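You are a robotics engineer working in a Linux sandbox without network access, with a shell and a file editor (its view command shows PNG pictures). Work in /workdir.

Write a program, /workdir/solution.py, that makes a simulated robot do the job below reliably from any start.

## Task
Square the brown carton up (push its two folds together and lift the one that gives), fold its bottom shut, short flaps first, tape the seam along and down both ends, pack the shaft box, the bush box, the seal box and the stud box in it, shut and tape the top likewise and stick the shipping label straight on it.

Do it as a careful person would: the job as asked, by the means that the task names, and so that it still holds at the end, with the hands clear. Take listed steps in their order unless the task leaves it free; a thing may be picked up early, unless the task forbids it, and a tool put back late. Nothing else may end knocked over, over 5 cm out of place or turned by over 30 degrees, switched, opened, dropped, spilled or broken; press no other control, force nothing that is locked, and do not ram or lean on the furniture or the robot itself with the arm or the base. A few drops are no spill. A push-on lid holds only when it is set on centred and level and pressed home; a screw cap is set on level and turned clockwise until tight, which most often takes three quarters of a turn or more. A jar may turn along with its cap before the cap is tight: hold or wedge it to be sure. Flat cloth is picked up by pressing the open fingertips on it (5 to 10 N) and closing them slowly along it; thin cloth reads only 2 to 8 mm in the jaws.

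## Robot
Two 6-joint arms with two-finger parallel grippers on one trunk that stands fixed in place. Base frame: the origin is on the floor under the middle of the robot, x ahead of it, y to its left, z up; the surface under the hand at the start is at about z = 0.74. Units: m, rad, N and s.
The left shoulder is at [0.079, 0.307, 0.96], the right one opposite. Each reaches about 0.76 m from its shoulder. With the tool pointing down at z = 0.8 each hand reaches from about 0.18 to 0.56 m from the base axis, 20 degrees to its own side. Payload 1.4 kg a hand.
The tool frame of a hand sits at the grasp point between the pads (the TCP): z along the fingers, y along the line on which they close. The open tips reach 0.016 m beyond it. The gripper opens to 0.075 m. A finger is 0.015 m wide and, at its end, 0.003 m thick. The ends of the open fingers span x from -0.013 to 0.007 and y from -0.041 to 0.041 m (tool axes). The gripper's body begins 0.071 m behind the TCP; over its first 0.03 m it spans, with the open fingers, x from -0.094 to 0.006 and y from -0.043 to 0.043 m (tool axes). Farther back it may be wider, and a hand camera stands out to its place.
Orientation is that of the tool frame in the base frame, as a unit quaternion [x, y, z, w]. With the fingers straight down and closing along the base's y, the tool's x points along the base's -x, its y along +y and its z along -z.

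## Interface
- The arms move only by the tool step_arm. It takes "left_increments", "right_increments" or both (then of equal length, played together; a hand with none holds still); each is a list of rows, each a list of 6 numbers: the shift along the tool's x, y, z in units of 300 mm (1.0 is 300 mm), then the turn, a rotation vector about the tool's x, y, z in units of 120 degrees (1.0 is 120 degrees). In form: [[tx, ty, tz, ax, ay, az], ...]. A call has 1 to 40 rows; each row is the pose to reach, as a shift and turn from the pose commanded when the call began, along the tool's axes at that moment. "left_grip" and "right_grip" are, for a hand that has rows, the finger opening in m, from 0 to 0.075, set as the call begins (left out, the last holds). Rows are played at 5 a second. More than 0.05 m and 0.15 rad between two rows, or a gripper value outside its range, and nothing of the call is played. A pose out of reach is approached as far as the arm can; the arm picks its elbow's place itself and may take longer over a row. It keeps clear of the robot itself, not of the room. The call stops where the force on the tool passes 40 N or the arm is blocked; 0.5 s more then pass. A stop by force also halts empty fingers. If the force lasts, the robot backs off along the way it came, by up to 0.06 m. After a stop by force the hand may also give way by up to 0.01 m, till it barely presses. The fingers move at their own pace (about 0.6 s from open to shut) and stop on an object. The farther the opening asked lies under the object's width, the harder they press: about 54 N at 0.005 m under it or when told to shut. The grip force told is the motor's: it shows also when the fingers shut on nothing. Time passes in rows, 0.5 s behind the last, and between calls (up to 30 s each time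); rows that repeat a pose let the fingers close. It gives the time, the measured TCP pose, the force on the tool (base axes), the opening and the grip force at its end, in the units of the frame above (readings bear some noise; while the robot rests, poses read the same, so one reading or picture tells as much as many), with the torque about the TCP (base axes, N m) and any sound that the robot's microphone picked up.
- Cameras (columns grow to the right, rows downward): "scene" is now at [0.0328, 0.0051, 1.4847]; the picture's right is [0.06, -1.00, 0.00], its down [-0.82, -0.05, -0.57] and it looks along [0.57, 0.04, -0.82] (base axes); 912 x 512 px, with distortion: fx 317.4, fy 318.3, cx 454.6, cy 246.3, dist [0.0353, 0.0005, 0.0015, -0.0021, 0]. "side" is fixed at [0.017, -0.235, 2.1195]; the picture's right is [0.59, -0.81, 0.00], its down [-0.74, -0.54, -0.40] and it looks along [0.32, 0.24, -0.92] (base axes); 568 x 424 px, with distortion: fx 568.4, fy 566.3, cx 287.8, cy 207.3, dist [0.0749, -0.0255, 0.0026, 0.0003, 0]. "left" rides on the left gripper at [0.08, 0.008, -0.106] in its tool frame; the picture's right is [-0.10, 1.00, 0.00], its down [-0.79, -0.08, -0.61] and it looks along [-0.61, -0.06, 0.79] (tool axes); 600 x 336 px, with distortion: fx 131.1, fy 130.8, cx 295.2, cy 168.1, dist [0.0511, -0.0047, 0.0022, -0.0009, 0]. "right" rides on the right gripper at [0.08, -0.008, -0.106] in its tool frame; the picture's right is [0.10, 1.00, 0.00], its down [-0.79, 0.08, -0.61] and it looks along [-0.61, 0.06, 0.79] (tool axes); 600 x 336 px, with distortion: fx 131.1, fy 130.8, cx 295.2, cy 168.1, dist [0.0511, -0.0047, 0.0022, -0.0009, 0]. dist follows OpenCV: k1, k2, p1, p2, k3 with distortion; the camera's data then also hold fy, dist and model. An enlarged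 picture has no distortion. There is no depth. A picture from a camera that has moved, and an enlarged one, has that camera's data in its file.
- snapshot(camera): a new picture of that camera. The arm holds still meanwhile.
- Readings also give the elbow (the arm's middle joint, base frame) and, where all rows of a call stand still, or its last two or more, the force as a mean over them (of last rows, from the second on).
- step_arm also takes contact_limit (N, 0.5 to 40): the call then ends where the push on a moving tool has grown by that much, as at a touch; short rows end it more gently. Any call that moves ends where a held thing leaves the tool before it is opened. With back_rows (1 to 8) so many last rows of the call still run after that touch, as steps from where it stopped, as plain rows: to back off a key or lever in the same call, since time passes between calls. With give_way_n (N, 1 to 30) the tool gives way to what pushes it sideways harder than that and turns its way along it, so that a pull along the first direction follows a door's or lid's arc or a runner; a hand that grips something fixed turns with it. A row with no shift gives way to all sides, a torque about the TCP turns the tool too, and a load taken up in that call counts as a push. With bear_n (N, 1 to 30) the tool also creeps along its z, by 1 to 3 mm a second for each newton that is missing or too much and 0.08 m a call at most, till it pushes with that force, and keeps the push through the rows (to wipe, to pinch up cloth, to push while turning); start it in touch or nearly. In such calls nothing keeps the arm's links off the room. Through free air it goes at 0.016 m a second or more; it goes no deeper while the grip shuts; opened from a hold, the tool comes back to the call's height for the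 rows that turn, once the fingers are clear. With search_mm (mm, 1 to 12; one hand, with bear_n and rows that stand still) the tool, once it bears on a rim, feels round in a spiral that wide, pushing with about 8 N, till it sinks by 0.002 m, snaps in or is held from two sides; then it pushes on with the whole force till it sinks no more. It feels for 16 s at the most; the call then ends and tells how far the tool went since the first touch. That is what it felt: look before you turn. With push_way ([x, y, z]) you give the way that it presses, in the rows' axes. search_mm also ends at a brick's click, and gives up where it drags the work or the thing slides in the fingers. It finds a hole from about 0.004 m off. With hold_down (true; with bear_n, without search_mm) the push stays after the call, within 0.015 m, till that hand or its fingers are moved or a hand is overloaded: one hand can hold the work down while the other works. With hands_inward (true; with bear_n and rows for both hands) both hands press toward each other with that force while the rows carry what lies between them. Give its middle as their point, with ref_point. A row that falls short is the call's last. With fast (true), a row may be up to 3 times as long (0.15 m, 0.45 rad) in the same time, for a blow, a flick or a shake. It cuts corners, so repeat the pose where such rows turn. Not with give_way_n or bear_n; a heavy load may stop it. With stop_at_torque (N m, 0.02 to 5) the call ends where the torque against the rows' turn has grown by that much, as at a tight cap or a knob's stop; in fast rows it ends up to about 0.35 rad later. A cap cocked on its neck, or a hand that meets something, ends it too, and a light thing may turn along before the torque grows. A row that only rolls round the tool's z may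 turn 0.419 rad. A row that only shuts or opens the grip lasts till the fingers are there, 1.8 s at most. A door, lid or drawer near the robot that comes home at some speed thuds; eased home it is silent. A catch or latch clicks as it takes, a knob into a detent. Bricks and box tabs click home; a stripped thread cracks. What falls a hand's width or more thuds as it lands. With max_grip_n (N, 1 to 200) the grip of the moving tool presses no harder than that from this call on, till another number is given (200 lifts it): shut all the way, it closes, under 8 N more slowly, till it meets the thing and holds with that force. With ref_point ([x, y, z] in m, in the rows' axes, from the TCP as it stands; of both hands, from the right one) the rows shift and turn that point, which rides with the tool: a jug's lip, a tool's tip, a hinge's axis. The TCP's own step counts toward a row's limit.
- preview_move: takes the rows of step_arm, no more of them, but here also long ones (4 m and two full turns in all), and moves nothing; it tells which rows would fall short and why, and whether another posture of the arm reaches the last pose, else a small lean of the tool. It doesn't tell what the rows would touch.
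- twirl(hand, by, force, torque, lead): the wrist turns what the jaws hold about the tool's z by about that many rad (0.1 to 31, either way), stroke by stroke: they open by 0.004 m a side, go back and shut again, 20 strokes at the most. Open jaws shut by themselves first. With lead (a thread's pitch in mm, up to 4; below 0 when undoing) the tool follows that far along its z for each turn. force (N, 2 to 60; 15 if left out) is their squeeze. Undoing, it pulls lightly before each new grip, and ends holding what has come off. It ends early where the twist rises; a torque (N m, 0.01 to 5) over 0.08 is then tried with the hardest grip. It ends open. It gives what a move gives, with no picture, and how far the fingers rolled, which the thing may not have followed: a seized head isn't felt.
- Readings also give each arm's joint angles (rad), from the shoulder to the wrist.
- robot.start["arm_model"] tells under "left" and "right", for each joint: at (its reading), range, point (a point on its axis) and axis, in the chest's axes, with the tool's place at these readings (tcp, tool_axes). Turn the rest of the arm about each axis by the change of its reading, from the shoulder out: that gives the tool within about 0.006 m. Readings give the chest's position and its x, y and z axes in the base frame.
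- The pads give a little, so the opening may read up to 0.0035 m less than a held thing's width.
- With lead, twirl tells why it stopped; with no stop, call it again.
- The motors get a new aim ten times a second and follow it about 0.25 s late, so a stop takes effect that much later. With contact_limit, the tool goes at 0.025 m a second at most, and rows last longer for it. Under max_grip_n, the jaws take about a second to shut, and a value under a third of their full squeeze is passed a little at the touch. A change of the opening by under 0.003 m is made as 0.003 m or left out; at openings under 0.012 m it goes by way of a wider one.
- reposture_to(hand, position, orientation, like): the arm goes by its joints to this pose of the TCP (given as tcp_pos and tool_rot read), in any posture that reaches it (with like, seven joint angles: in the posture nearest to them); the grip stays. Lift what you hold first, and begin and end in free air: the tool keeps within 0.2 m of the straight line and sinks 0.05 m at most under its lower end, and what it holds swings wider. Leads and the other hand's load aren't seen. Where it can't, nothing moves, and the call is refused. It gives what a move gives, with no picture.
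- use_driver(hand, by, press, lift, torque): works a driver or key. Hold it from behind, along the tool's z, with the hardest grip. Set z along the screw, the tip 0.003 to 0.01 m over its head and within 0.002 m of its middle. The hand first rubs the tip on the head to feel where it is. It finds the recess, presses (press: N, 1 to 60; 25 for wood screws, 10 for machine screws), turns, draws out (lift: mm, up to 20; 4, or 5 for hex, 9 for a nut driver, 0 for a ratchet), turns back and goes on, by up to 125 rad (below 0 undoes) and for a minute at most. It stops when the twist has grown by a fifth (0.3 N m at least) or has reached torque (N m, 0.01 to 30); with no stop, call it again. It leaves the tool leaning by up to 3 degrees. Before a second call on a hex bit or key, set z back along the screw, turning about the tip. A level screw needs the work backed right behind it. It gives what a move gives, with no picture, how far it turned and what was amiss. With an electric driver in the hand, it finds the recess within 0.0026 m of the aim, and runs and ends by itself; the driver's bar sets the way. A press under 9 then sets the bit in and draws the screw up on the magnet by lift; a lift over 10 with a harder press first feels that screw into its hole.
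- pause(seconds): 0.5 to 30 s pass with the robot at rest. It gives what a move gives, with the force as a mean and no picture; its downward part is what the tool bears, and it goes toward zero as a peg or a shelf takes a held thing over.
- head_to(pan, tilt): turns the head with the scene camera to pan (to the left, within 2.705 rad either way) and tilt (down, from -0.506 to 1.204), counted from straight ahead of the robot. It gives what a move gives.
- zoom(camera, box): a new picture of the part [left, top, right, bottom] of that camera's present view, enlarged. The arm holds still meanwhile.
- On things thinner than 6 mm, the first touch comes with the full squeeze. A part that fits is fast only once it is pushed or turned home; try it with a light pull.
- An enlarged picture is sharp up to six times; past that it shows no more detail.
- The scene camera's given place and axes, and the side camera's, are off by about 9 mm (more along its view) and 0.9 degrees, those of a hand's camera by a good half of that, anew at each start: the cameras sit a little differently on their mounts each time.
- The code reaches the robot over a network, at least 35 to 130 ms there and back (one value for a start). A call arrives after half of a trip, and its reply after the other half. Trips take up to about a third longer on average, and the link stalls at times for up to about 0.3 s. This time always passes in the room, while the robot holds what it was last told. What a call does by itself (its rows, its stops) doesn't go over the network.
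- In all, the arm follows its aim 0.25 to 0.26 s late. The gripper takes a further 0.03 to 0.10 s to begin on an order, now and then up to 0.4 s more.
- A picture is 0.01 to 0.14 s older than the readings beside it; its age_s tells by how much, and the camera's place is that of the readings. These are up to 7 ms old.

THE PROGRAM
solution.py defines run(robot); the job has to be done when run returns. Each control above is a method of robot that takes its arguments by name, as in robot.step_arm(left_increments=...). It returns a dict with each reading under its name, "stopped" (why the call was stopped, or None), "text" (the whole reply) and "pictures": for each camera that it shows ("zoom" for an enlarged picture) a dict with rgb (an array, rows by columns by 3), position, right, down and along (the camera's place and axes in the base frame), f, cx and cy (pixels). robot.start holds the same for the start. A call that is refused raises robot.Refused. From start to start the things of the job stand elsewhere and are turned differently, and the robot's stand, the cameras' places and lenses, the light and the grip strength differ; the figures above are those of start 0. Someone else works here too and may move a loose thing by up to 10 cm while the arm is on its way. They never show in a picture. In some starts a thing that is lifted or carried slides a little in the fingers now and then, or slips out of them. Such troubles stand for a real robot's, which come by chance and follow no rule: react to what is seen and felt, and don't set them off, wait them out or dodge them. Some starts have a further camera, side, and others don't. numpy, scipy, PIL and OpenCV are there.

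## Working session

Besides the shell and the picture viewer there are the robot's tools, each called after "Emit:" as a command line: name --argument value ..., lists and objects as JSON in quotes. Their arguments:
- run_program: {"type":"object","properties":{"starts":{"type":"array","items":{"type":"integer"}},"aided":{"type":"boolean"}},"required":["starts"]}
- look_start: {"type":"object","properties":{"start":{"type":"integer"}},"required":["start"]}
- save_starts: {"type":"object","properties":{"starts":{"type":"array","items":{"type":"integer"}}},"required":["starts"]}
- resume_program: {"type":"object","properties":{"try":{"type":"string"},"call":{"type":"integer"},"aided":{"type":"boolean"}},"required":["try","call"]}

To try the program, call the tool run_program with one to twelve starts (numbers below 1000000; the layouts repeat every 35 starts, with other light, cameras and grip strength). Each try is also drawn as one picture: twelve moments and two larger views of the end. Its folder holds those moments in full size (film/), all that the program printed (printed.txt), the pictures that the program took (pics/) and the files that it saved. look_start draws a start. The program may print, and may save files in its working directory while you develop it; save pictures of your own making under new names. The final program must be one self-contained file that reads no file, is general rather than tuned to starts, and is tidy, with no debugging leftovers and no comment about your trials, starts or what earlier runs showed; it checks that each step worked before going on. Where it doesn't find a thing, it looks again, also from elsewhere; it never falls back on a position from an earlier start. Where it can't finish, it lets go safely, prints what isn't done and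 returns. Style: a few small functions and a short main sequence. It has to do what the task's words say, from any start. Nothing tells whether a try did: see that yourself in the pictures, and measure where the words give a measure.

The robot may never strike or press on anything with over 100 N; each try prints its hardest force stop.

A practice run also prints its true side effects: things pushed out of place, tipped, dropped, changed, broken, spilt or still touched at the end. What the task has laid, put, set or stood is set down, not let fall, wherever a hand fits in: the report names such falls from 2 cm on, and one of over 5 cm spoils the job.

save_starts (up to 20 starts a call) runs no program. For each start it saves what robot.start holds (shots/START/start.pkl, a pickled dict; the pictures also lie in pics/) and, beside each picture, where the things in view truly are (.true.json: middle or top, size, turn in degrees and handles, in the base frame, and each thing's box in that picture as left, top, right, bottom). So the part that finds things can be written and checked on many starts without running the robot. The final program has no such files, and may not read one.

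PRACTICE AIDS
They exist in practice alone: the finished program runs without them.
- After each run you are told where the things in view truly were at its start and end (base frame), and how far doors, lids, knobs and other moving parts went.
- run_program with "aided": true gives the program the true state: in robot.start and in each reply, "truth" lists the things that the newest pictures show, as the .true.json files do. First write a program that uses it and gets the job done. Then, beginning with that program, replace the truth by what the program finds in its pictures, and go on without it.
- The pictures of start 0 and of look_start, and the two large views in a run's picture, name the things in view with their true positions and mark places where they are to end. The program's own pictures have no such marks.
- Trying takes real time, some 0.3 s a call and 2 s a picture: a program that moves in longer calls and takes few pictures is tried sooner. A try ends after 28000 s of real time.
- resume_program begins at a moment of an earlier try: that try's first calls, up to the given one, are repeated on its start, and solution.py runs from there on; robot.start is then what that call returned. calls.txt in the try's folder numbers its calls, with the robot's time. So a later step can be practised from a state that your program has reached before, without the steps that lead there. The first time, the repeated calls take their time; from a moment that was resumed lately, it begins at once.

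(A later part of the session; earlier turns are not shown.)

```bash
cd /workdir; sed -n 1,560p src/e_job.py
```

```text
# ---------------------------------------------------------------- picking and placing

def pick(rig, hand, name, grasp, width, force):
    """Takes a thing by this grasp (a pose in its frame) and lifts it a little; False if the jaws missed it."""
    place, gun = rig.places[name], name == 'gun'
    T, above = place @ grasp, (0.07 if gun else 0.055) * Z
    behind = moved(T, -0.022 * gun * place[:3, 0])
    rig.travel(hand, moved(behind, above), min(0.075, width + 0.03))
    if has_moved(rig, hand, name):
        return False
    rig.track({hand: [moved(behind, above - 0.015 * Z), behind] + [T] * gun}, cap=3)
    rig.grip(hand, 0, force)
    rig.shift(**{hand: above - 0.017 * Z})
    if abs(rig.opening(hand) - width) > 0.007:
        rig.move({hand: T})
        rig.grip(hand, 0.075)
        rig.shift(**{hand: above})
        return False
    rig.holds[hand], rig.grasps[hand], rig.load[hand] = name, grasp, balls_of(name, np.linalg.inv(grasp))
    del rig.blocks[name]
    return True


def persist(rig, action):
    """Does something with a thing in the hand, and begins anew if the thing slips out."""
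    for _ in range(4):
        try:
            return action()
        except Slipped as slip:
            print(slip)
            rig.withdraw()
            find(rig, slip.name)
    raise Trouble('a thing kept slipping from the fingers')


def release(rig, hand, place, spread=0.03):
    name = rig.holds.pop(hand)
    rig.grip(hand, min(0.075, rig.opening(hand) + spread))
    rig.load[hand] = NOTHING
    note(rig, name, place)


def set_down(rig, hand, place):
    T, up = place @ rig.grasps[hand], 0.075 if rig.holds[hand] == 'gun' else 0.065
    rig.travel(hand, moved(T, 0.04 * Z), step=0.03)
    rig.track({hand: moved(T, 0.015 * Z)}, tries=2)
    rig.move({hand: [moved(rig.told[hand], -0.015 * Z), moved(T, -0.002 * Z)]}, 0.008)
    release(rig, hand, place)
    rig.shift(**{hand: up * Z})


def on_table(rig, points):
    """How far the outermost of these points lies inside the table's edges."""
    return -clearance(np.c_[points[:, :2], np.full((len(points), 2), [-1, 0])][:, None], [rig.table]).max()


def spots(xs, ys, yaws, z=TABLE):
    return [flat(x, y, yaw, z) for x in xs for y in ys for yaw in yaws]


def drag(rig, start, goal, points, feet, weight, friction):
    """Slides the carton, which rests on these feet, with a fingertip of each hand on its top, at the first of its points that serves."""
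    path = [between(start, goal, s) for s in np.linspace(0, 1, 9)]
    touches, others = {}, [None] * 3
    for hand in HANDS:
        def balls(poses):
            return arm_balls(hand, np.array([joints(hand, T) for T in poses[::4]]), hand_balls(0))

        def room(poses):
            apart = min(clearance(mine[None], [], theirs)[0] for mine, theirs in zip(balls(poses), others))
            return min(0.012, apart - 0.01, rig.rate(hand, [moved(T, up * Z) for T in poses[::4] for up in (0.01, 0.04)], ('carton',)))

        touches[hand] = best([[tip(put(T, point), aim(-azimuth * SIGN[hand], lean)) for T in path]
                              for point in points[hand] for lean in (25, 10, 37) for azimuth in (45, 20, 70, 0)], room, -0.005)
        others = balls(touches[hand])
    for hand, poses in touches.items():
        rig.travel(hand, moved(poses[0], 0.04 * Z), 0)
    rig.track({hand: moved(poses[0], 0.012 * Z) for hand, poses in touches.items()}, cap=3)
    rig.move({hand: poses[0] for hand, poses in touches.items()}, 0.01)
    down = 4 + weight / 2
    legs = {hand: np.diff([tip_of(T) for T in poses], axis=0) for hand, poses in touches.items()}
    work = friction * (2 * down + weight) * np.linalg.norm(np.diff([put(T, feet) for T in path], axis=0), axis=2).mean(1)
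    shares = work / (sum((leg ** 2).sum(1) for leg in legs.values()) + 1e-12)
    rig.move({hand: [pushing(hand, poses[0], -down * Z)]
              + [pushing(hand, T, share * leg - down * Z) for T, share, leg in zip(poses[1:], shares, legs[hand])]
              for hand, poses in touches.items()}, 0.01)
    rig.shift(left=0.05 * Z, right=0.05 * Z)


# ---------------------------------------------------------------- the gun

TAPING_GRASP = pose(HANDLE, aim(180))


def plain_grasp(lean):
    return pose(HANDLE, aim(0, lean))


def gun_room(rig, place, grasps):
    """Room to spare for the gun at this place, and for the hand at these grasps."""
    balls = balls_of('gun', moved(place, 0.012 * Z))
    room = clearance(balls[None], rig.obstacles(('gun', 'table')))[0]
    return min(room, on_table(rig, balls[6:]), *(rig.rate('right', moved(place @ G, up * Z), ('gun',), 0.05) + 0.3 * (up - 0.01) for G in grasps for up in (0.01, 0.05)))


def take_gun(rig, grasp):
    for _ in range(4):
        if 'right' in rig.holds:
            return
        find(rig, 'gun')
        if not pick(rig, 'right', 'gun', grasp, 0.022, 200):
            rig.retire('right')
    if 'right' not in rig.holds:
        raise Trouble('the tape gun could not be taken')


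def move_gun(rig, grasp, place):
    def carry():
        take_gun(rig, grasp)
        set_down(rig, 'right', place)

    persist(rig, carry)


def turning_place(rig, C, height, lean):
    """The room at the place on the carton where the gun can lie so that the hand can take it either way round, and that place."""
    def room(T):
        poses = [moved(T @ G, up * Z) for G in (plain_grasp(lean), TAPING_GRASP) for up in (0.02, 0.055)]
        spare = 0.1 * margin('right', poses)
        return spare - 0.05 if spare < 0 else min(clearance(balls_of('gun', T)[None], rig.obstacles(('gun', 'carton', 'table')))[0], rig.rate('right', poses, ('gun', 'carton'), 0.05))

    xs, ys = (np.arange(-0.06, 0.07, 0.03), np.arange(-0.24, 0.04, 0.03)) if height < 0.05 else ((-0.03, 0), (-0.06, -0.03, 0, 0.03))
    places = [pose(put(C, [x, y, height]), turn(Z, yaw)) @ pose([-0.03, 0, 0]) for x in xs for y in ys for yaw in range(-100, -20, 10)]
    return max(((room(T), T) for T in places), key=lambda pair: pair[0])


def park_gun(rig):
    """Lays the gun, held for taping, as far to the right as there is room."""
    places = spots(np.arange(0.25, 0.6, 0.03), np.arange(-0.63, -0.1, 0.03), range(75, 300, 15))
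    places = sorted((T for T in places if margin('right', T @ TAPING_GRASP) > 0.12), key=lambda T: balls_of('gun', T)[:, 1].max())
    place = next((T for T in places if gun_room(rig, T, [TAPING_GRASP]) > 0.012), None)
    if place is None:
        raise Trouble('there is no room for the tape gun')
    move_gun(rig, TAPING_GRASP, place)


def home_lean(rig, ignore=()):
    return best((15, 25, 8, 0), lambda lean: min(0.015, rig.rate('right', [moved(rig.places['gun home'] @ plain_grasp(lean), up * Z) for up in (0, 0.065)], ('gun', 'table') + ignore)))


def ready_gun(rig):
    """Turns the gun round, since the wrist can tape with it only when it holds it back to front."""
    lean = home_lean(rig)
    move_gun(rig, plain_grasp(lean), turning_place(rig, rig.places['carton'], 0.012, lean)[1])
    park_gun(rig)


def return_gun(rig):
    """Turns the gun round again on the finished carton and lays it where it was found."""
    lean = home_lean(rig)
    move_gun(rig, TAPING_GRASP, turning_place(rig, find_carton(rig, 'top shut'), CREASE['top'] + 0.003, lean)[1])
    move_gun(rig, plain_grasp(lean), rig.places['gun home'])
    rig.retire()
    if not near(find(rig, 'gun'), rig.places['gun home'], 0.03, 20):
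        move_gun(rig, plain_grasp(lean), rig.places['gun home'])


# ---------------------------------------------------------------- squaring and turning

def at_fold(C, hand, point, lean=45):
    return C @ tip(point, turn(X, -lean * SIGN[hand]) @ aim(0))


def fold_at(angle):
    """The right fold of the carton as it is opened."""
    return np.array([0, -0.12, 0.004]) + 0.168 * turn(X, -angle) @ -Y


def clamp(C, hand, centre, pitch, out=0.0):
    """Fingertips against an end wall."""
    R = turn(Y, pitch) @ axes(turn(X, -78 * SIGN[hand]) @ -Z, Z)
    return C @ tip(centre + (0.12 + out) * SIGN[hand] * Y - 0.005 * R[:, 0], R)


# For each quarter turn: the tilts (0 is bottom up), how far the bottom reaches, the grip point and the jaws' opening.
TURNS = {1: ((-90, 0), DEPTH + FLAP, np.array([0, 0, 0.02]), 0.05),
         2: ((0, -90), DEPTH + 0.004, np.array([0.02, 0, 0]), 0.05),
         3: ((-90, -180), DEPTH + 0.004, np.array([0.02, 0, 0.01]), 0.035)}


def quarter_turn(number, start, goal):
    """Frames, grip points and angles by which the carton is turned."""
    tilts, bottom, grip, _ = TURNS[number]

    def height(tilt):
        up = np.cos(np.radians(tilt))
        return max(-up * bottom, up * (DEPTH + FLAP)) + 0.089 * abs(np.sin(np.radians(tilt)))

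    shares = np.r_[0, np.linspace(0, 1, 10), 1]
    lifts = np.r_[0, np.full(10, 0.03), 0]
    turned = shares * (tilts[1] - tilts[0])
    return [(between(start, goal, s), (height(tilts[0] + a) + lift) * Z + turn(Y, a) @ grip, a + 90 * (number > 1))
            for s, a, lift in zip(shares, turned, lifts)]


def turn_plan(rig, number, start, goal, ignore=()):
    """The room that a quarter turn leaves, and each hand's best roll for it."""
    stages, rolls, spare = quarter_turn(number, start, goal), {}, 1

    def rate(hand, roll):
        poses = [clamp(C, hand, p, a + roll) for C, p, a in stages[4:9:2]]
        poses += [clamp(C, hand, p, a + roll, out) for C, p, a in (stages[0], stages[-1]) for out in (0, 0.02)]
        return rig.rate(hand, poses, ('carton',) + ignore, TURNS[number][3])

    for hand in HANDS[::-1]:
        room, rolls[hand] = max((rate(hand, roll), roll) for roll in (-90, -75, -60, -45))
        spare = min(spare, room)
        if ignore and spare < -0.01:
            break
    return spare, rolls


def stations():
    """Places where the carton faces the robot, so that both hands reach it alike."""
    return [flat(x, y, np.degrees(np.arctan2(y, x - 0.06)) + skew)
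            for x in (0.39, 0.42, 0.45, 0.48) for y in np.arange(0, 0.21, 0.03) for skew in (-6, -3, 0, 3)]


def outline(C, low, high):
    return put(C, [[x, y, 0] for x in (low[0], high[0]) for y in (low[1], high[1])])


def standing_room(rig, C, half):
    """Room round the carton that reaches so far across, and how safely it stands on the table."""
    rim = np.vstack([rod([x, -0.125, 0.03], [x, 0.125, 0.03], 0, 4) for x in (-half, half)])
    return min(clearance(np.c_[put(C, rim[:, :3]), rim[:, 3]][None], rig.obstacles(('carton', 'table', *BOXES)))[0],
               on_table(rig, outline(C, [-0.04, -0.12], [0.04, 0.12])) - 0.015)


def rate_station(rig, C):
    room = min(standing_room(rig, C, 0.137), 0.01 + 0.1 * swing_poses(C, C, 'bottom')[0])
    return room if room < 0 else min(room, *(turn_plan(rig, n, C, C, tuple(BOXES))[0] for n in TURNS))


def rate_bench(rig, C):
    """How well the open carton stands for folding its short flaps and for packing."""
    return min(standing_room(rig, C, 0.1), 0.1 * swing_poses(C, C, 'bottom')[0], 0.1 * margin('left', inside(C, 'stud box', -0.036, 0.012, 0.02, 0)),
               rig.rate('left', long_flap(C, 'top', 'left', -1, 0, 0.025, 0.03), ('carton', *BOXES)),
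               *(short_flap_skew(rig, C, end, hand)[0] for hand in HANDS for end in CREASE))


def rate_squaring(rig, C, station):
    boxes = tuple(BOXES)
    poses = {'left': [at_fold(C, 'left', [0, 0.14, 0.02]), at_fold(C, 'left', [0, 0.12, 0.03], 62)],
             'right': [nudge(C, 0.01, 0, 0.03), cradle(C, 10, 0.06), cradle(C, 90), cradle(C, 135)]}
    rim = np.vstack([rod([x, -0.29, 0.02], [x, 0.12, 0.02], 0, 9) for x in (-0.137, 0, 0.137)])
    room = clearance(np.c_[put(C, rim[:, :3]), rim[:, 3]][None], rig.obstacles(boxes + ('carton', 'table')))[0]
    spare = min(room, on_table(rig, outline(C, [-0.05, -0.29], [0.05, 0.14])) - 0.01,
                *(rig.rate(hand, poses[hand], boxes + ('carton', 'table')) for hand in HANDS))
    return spare if spare < -0.003 else min(spare, turn_plan(rig, 1, C, station, boxes)[0])


def flat_room(C):
    return block(C, [-0.145, -0.3, 0], [0.145, 0.135, 0.2])


def choose_places(rig):
    """Where the carton is turned, where its flaps are folded, where it is taped and where it is squared."""
    now = rig.places['carton']
    station = best(stations(), lambda C: min(rate_station(rig, C), 0.01) - 0.02 * gap(C, flat(0.44, 0, 0))[0], -0.005)
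    bench = best([station] + spots((0.39, 0.42, 0.45), (0, 0.04, 0.08), (0, 8)), lambda C: min(rate_bench(rig, C), 0.01) - 0.01 * gap(C, station)[0], 0)
    options = spots(np.arange(0.38, 0.49, 0.02), np.arange(0, 0.22, 0.03), range(-1, 24, 6))
    awkward = [name for name in BOXES if not box_grasps(rig, name, rig.places[name])]
    squaring = best(options, lambda C: min(rate_squaring(rig, C, station), 0.01) - 0.01 * gap(C, now)[0]
                    - 0.002 * sum(stands_clear(name, rig.places[name], ([flat_room(C)], None)) < 0 for name in awkward), -0.007)
    rig.places.update(station=station, bench=bench, squaring=squaring, **{end + ' taping': taping_place(rig, end, bench) for end in CREASE})


LEFT_FOLD, RUN_UP, JAWS = 0.121 * Y, 0.016 * Y, 0.028


def squeeze(C, right, fold, force, left_lean=38, lift=1):
    """Commands under which the right hand, at this pose, pushes its fold toward the left fingertip."""
    way = C[:3, :3] @ unit(LEFT_FOLD - fold) * force
    return {'left': pushing('left', at_fold(C, 'left', LEFT_FOLD, left_lean), -way * [0.85, 0.85, 0] - (2 + 0.25 * force) * Z),
            'right': pushing('right', right, way + lift * Z)}


def span(rig):
    return np.linalg.norm(tip_of(rig.at('left')) - tip_of(rig.at('right')))


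def nudge(C, jaws, angle, out=0.0):
    """The right hand with its upper fingertip in the middle of the fold; at angle 0 the lower one is on the table."""
    reach = (jaws / 2 + 0.003) * np.sqrt(0.5)
    return at_fold(C, 'right', fold_at(angle) + [0, -0.002 - reach - out, reach - 0.006])


def meet_folds(rig, C, jaws):
    """Stands the left fingertip on the table as a stop and pushes the carton up to it; C is where it then lies."""
    poses = {'left': at_fold(C, 'left', LEFT_FOLD, 38), 'right': nudge(C, jaws, 0, 0.03)}
    for hand, T in poses.items():
        rig.travel(hand, moved(T, 0.035 * Z), jaws * (hand == 'right'))
    rig.track({hand: moved(T, 0.012 * Z) for hand, T in poses.items()}, cap=3)
    rig.move({hand: [T, pushing(hand, T, -(7 if hand == 'left' else 3) * Z)] for hand, T in poses.items()}, 0.008)
    hover = (rig.at('right')[2, 3] - poses['right'][2, 3] + 0.002) * Z
    rig.track({'right': [moved(nudge(C, jaws, 0, out), hover) for out in (0.03, 0.015)]}, cap=2, step=0.008)
    log('hover', hover[2], rig.at('right')[2, 3] - poses['right'][2, 3] - hover[2], tip_of(rig.at('left'))[2])
    return rig.move(squeeze(C, moved(nudge(C, jaws, 0), hover), fold_at(0), 10, lift=0), 0.006)


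def press_folds(rig, C, jaws, stages):
    steps = [squeeze(C, nudge(C, jaws, angle), fold_at(angle), force) for angle, force in stages]
    rig.move({hand: [step[hand] for step in steps] for hand in HANDS}, 0.008)


def crack_open(rig, C, jaws):
    """Pushes the folds together and lifts the right one, which gives; False if the carton stayed flat."""
    if not meet_folds(rig, C, jaws):
        return False
    before = span(rig)
    for stages in (((2, 24), (2, 24), (5, 24), (5, 24), (9, 22)), ((16, 16), (22, 12), (27, 10))):
        press_folds(rig, C, jaws, stages)
        log('crack', true_shear(rig), round(1000 * (span(rig) - before), 1))
        if span(rig) < before - 0.025:
            return False
    for stages in (((33, 8.5), (40, 7.5)), ((50, 7), (60, 6.5))):
        if span(rig) > before - 0.005:
            press_folds(rig, C, jaws, ((20, 4), (5, 2)))
            return False
        press_folds(rig, C, jaws, stages)
        log('crack', true_shear(rig), round(1000 * (span(rig) - before), 1))
    return True


def cradle(C, angle, out=0.0):
    """The right jaws, open by JAWS, astride the right fold."""
    below = max(angle, 45)
    lower = JAWS * np.sqrt(0.5) / np.sin(np.radians(below)) * turn(X, -below) @ Y
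    return at_fold(C, 'right', fold_at(angle) + lower + JAWS / 2 * turn(X, -45) @ Z - out * Y)


def lift_fold(rig, C, angles):
    """Lifts the fold in the right jaws through these angles; False if the carton does not follow."""
    steps = [squeeze(C, cradle(C, a), fold_at(a), np.interp(a, [10, 22, 30, 45, 60, 90], [18, 14, 11.5, 8.5, 6.5, 4.5]),
                     np.interp(a, [10, 30, 75, 105], [38, 45, 45, 62])) for a in angles]
    rig.insist({hand: [step[hand] for step in steps] for hand in HANDS}, 0.009, {'right': JAWS})
    log('lift', angles[-1], true_shear(rig), rig.at('right')[:3, 3] - cradle(C, angles[-1])[:3, 3], tip_of(rig.at('left')) - put(C, LEFT_FOLD), round(span(rig), 3))
    if span(rig) < np.linalg.norm(LEFT_FOLD - fold_at(angles[-1])) + 0.03:
        return True
    rig.insist({'right': [cradle(C, a) for a in np.linspace(angles[-1], 10, 6)]}, 0.012)
    rig.grip('right', 0.07)
    rig.insist({'right': cradle(C, 10, 0.07)}, 0.012)
    return False


def take_fold(rig, C, shear):
    """Stands the left fingertip down as a stop and lifts the fold of a carton that is ajar already."""
    stop, angle = at_fold(C, 'left', LEFT_FOLD, 38), max(13, shear)
    rig.travel('left', moved(stop, 0.035 * Z), 0)
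    rig.move({'left': [stop, pushing('left', stop, -7 * Z)]}, 0.008)
    rig.travel('right', cradle(C, angle, 0.07), 0.07)
    rig.move({'right': [cradle(C, angle, 0.05), cradle(C, angle, RUN_UP[1])]}, 0.012)
    rig.grip('right', JAWS)
    return all(lift_fold(rig, C, (a,)) for a in (14, 22, 30, 45, 60) if a > shear)


def square_up(rig):
    """Opens the carton and bends it past square, so that it springs back to square."""
    for jaws in (0.007, 0.01, 0.004, 0.007, 0.01, None):
        C, shear = find_tube(rig)
        if abs(shear - 90) < 12:
            return
        if jaws is None or shear > 90:
            raise Trouble('the carton could not be squared')
        C = (place_flat(rig) if shear < 15 else C) @ pose(RUN_UP)
        opened = crack_open(rig, C, jaws) if shear < 5.5 else take_fold(rig, C, shear)
        if opened and all(lift_fold(rig, C, angles) for angles in ((75,), (90, 105), (120,), (130,))):
            rig.call('pause', seconds=30)
            rig.insist({'right': [cradle(C, a) for a in (120, 105, 90)] + [backed(cradle(C, 85), 0.04)]}, 0.012)
            rig.insist({'left': at_fold(C, 'left', LEFT_FOLD + [0, 0.03, 0.004], 62)}, 0.012)
            rig.shift(left=C[:3, :3] @ [0, 0.03, 0.06])
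        else:
            rig.shift(left=C[:3, :3] @ [0, 0.02, 0.05], right=C[:3, :3] @ [0, -0.05, 0.03])


def turn_over(rig, number, before, after):
    """Turns the carton by a quarter between both hands and sets it down at the station."""
    start = find_tube(rig)[0] if before == 'lying' else find_carton(rig, before)
    spare, rolls = turn_plan(rig, number, start, rig.places['station'])
    log('turn', number, spare, rolls)
    if spare < -0.035:
        raise Trouble('the carton stands where it cannot be turned')
    plan = quarter_turn(number, start, rig.places['station'])

    def poses(stages, out=0.0, force=0.0):
        return {hand: [pushing(hand, clamp(C, hand, p, a + rolls[hand], out), -force * SIGN[hand] * C[:3, 1]) for C, p, a in stages] for hand in HANDS}

    for hand, (T,) in poses(plan[:1], 0.02).items():
        rig.travel(hand, T, TURNS[number][3])
    rig.move(poses(plan[:1]), 0.012)
    for stages in (plan[:1] + plan[:2], plan[2:7], plan[7:-1], plan[-1:]):
        rig.move(poses(stages, force=6), 0.011)
        log(' turning', turn_report(rig, stages[-1]))
    rig.move(poses(plan[-1:], 0.003), 0.006)
    rig.move(poses(plan[-1:], 0.035))
    note(rig, 'carton', rig.places['station'], after)


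# ---------------------------------------------------------------- the flaps

def on_flap(C, end, way, angle, R, out, aside, up=0.068):
    """The hand, turned by R, with its fingertip on the outside of the flap that folds this way."""
    crease = CREASE[end] * Z - way * [WIDTH, LENGTH, 0] - 0.0035 * abs(way[1]) * Z
    return C @ tip(crease + aside + turn(np.cross(Z, way), angle) @ (up * Z - out * way), R)


def short_flap(C, end, hand, skew, angle, out=0.002):
    R = aim(-90 * SIGN[hand] + skew, np.interp(angle, [0, 30, 70, 130], [60, 45, 45, 15]))
    return on_flap(C, end, -SIGN[hand] * Y, angle, R, out, 0.025 * (end == 'top' and hand == 'right') * X)


def short_flap_skew(rig, C, end, hand):
    """The room that a hand has at its short flap, and how far it is best turned for it."""
    return max((min(0.012, rig.rate(hand, [short_flap(C, end, hand, skew, *at) for at in ((0, 0.04), (30, 0.06), (70,), (97,), (125,), (155,))], ('carton', *BOXES)))
                - 1e-5 * abs(skew), skew) for skew in (0, -12, 12, -24, 24))


def long_flap(C, end, hand, side, angle, out=0.003, along=0.0, azimuth=-125, up=0.068):
    """A fingertip on the outside of the far (side 1) or near (side -1) long flap."""
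    aims = ((azimuth, 50, 0), (-90, 25, -22)) if side > 0 else ((0, 65, 0), (0, 35, 0)) if hand == 'right' else ((-50, 55, 0), (-50, 35, 0))
    R = aim(*(np.interp(angle, [0, 90], pair) for pair in zip(*aims)))
    return on_flap(C, end, -side * X, angle, R, out, along * Y, up)


def bend(rig, on, spans, cap=12, force=0, brace=None):
    """Bends flaps through their spans of angles; the fingertips wait for the card, so as not to slide down it.

    brace gives the hand that keeps the carton in place meanwhile, its pose and how hard it bears down."""
    angle, last, stalls = min(a for a, _ in spans.values()), max(b for _, b in spans.values()), 0
    for _ in range(8 + int(last - angle) // 8):
        goals, ways, push = {}, {}, {}
        for hand, span in spans.items():
            a = np.clip(angle, *span)
            goals[hand], ways[hand] = on(hand, a), unit(tip_of(on(hand, a + 1)) - tip_of(on(hand, a - 1)))
            push[hand] = force * min(1, (a - span[0]) / 28) * ways[hand]
        if brace:
            hand, T, down = brace
            goals[hand], ways[hand] = rig.level(hand, T) if down else T, sum(ways.values()) * [-1, -1, 0]
            push[hand] = sum(push.values()) * [-1, -1, 0] - down * Z
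        rig.track(goals, cap, push=push)
        lag = sum((tip_of(T) - tip_of(rig.at(hand))) @ ways[hand] for hand, T in goals.items()) / len(spans) / 0.0012
        log(' bend', round(angle), round(lag))
        stalls = (stalls + 1) * (lag > 19)
        if angle == last and lag < 6 or stalls > 3:
            return
        angle = min(last, angle + np.clip(20 - lag, 0, 14))


def fold_short_flaps(rig, end):
    """Bends both flaps far in and holds them, since card springs back; over the boxes a long flap traps the right one."""
    deepest = {'left': 155, 'right': 155 if end == 'bottom' else 97}

    def on(hand, *at):
        return short_flap(C, end, hand, skews[hand], *at)

    def leave(*hands):
        rig.insist({hand: [on(hand, a) for a in np.linspace(deepest[hand], 45, 8)] + [on(hand, 30, 0.06)] for hand in hands}, 0.025)

    def trap(hand, angle, out=0.003):
        return long_flap(C, end, hand, -1, angle, out, 0.03)

    for tries in range(4):
        C, angles = on_bench(rig, end), rig.flaps
        if min(angles[hand] for hand in HANDS) > 76:
            return
        if tries == 3:
            raise Trouble('the short flaps would not stay in')
        skews = {hand: short_flap_skew(rig, C, end, hand)[1] for hand in HANDS}
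        first = {hand: np.clip(angles[hand] - 10, -5, 70) for hand in HANDS}
        for hand in HANDS:
            rig.travel(hand, on(hand, first[hand], 0.04), 0)
        rig.track({hand: on(hand, first[hand], 0.015) for hand in HANDS}, cap=3)
        ahead = max(HANDS, key=first.get)
        if abs(first['left'] - first['right']) > 25:
            first[ahead] = 97
            bend(rig, on, {ahead: (angles[ahead], 97)})
        bend(rig, on, {hand: (first[hand], deepest[hand]) for hand in HANDS})
        rig.call('pause', seconds=30)
        if end == 'top':
            leave('left')
            rig.travel('left', trap('left', 0, 0.025))
            bend(rig, trap, {'left': (0, 70)}, 8)
            leave('right')
            rig.move({'left': [trap('left', 45), trap('left', 25, 0.04)]})
        else:
            leave(*HANDS)


def swing_poses(start, goal, end):
    """The left jaws round the far flap's edge on the way from start to goal, and the margin that the joints keep."""
    options = [[between(start, goal, s) @ pose([WIDTH, along, CREASE[end] + 0.072 + 0.004 * (lean > 70)], aim(-90, lean)) for s in np.linspace(0, 1, 6)]
               for along, lean in ((0.06, 50), (0.06, 62), (0.03, 62), (0.03, 68), (0.02, 75))]
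    return max(((min(0.15, margin('left', poses + [moved(poses[k], 0.04 * Z) for k in (0, -1)])), poses) for poses in options), key=lambda pair: pair[0])


def swing_to(rig, end, goal):
    """Slides and turns the open carton by its far flap."""
    for _ in range(3):
        C = find_carton(rig, end + ' open')
        if near(C, goal, 0.015, 4.5):
            return C
        poses = swing_poses(C, goal, end)[1]
        rig.travel('left', moved(poses[0], 0.04 * Z), 0.07)
        rig.track({'left': [moved(poses[0], 0.025 * Z), poses[0]]}, cap=3)
        rig.grip('left', 0)
        rig.track({'left': poses[1:] + poses[-1:]}, cap=6, step=0.012)
        rig.grip('left', 0.05)
        rig.shift(left=0.02 * Z)
        rig.track({'left': moved(poses[-1], 0.052 * Z)}, cap=3, tries=2)
        note(rig, 'carton', goal, end + ' open')
    return find_carton(rig, end + ' open')


def on_bench(rig, end):
    C = find_carton(rig, end + ' open')
    return C if rate_bench(rig, C) > 0.003 or rig.flaps['left'] > 76 else swing_to(rig, end, rig.places['bench'])


def bend_long_flaps(rig, C, end, angles):
    """Bends one long flap down after the other, and the other hand keeps the carton from sliding away."""
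    def on(hand, angle, out=0.003, up=0.068):
        return long_flap(C, end, hand, SIGN[hand], angle, out, azimuth=azimuth, up=up)

    azimuth = best((-155, -145, -135, -125, -115), lambda a: min(0.012, rig.rate('left', [long_flap(C, end, 'left', 1, *at, azimuth=a) for at in ((0, 0.035), (35, 0.05), (88,))], ('carton',))) - 1e-5 * a, -0.03)
    for hand in HANDS[::-1]:
        rig.travel(hand, on(hand, angles[hand], 0.035), 0.04 * (hand == 'right'))
    order, brace = HANDS[::-1], None
    if angles['right'] < 25:
        order, brace = HANDS, ('right', on('right', angles['right'], 0, 0.04), 0)
        rig.track({'right': on('right', angles['right'], 0.015, 0.04)}, cap=3)
    for hand in order:
        rig.lead[hand] = np.zeros(6)
        rig.track({hand: on(hand, angles[hand], 0.015)}, cap=3)
        bend(rig, on, {hand: (angles[hand] - 5, 88)}, 7, 4.5, brace)
        brace, rig.lead[hand] = (hand, on(hand, 88), 11), np.zeros(6)
        rig.move({hand: pushing(hand, on(hand, 88), -11 * Z)}, 0.012)
    rig.call('pause', seconds=4)
    rig.move({hand: [on(hand, a) for a in (75, 62, 50)] + [on(hand, 35, 0.05)] for hand in HANDS}, 0.02)


def fold_long_flaps(rig, end):
    """Turns the carton to where it is taped, and bends its long flaps until they stay half shut."""
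    rig.retire('right')
    for tries in range(4):
        C = find_carton(rig, end + ' open')
        if rig.flaps['far'] < 15:
            C = swing_to(rig, end, rig.places[end + ' taping'])
```

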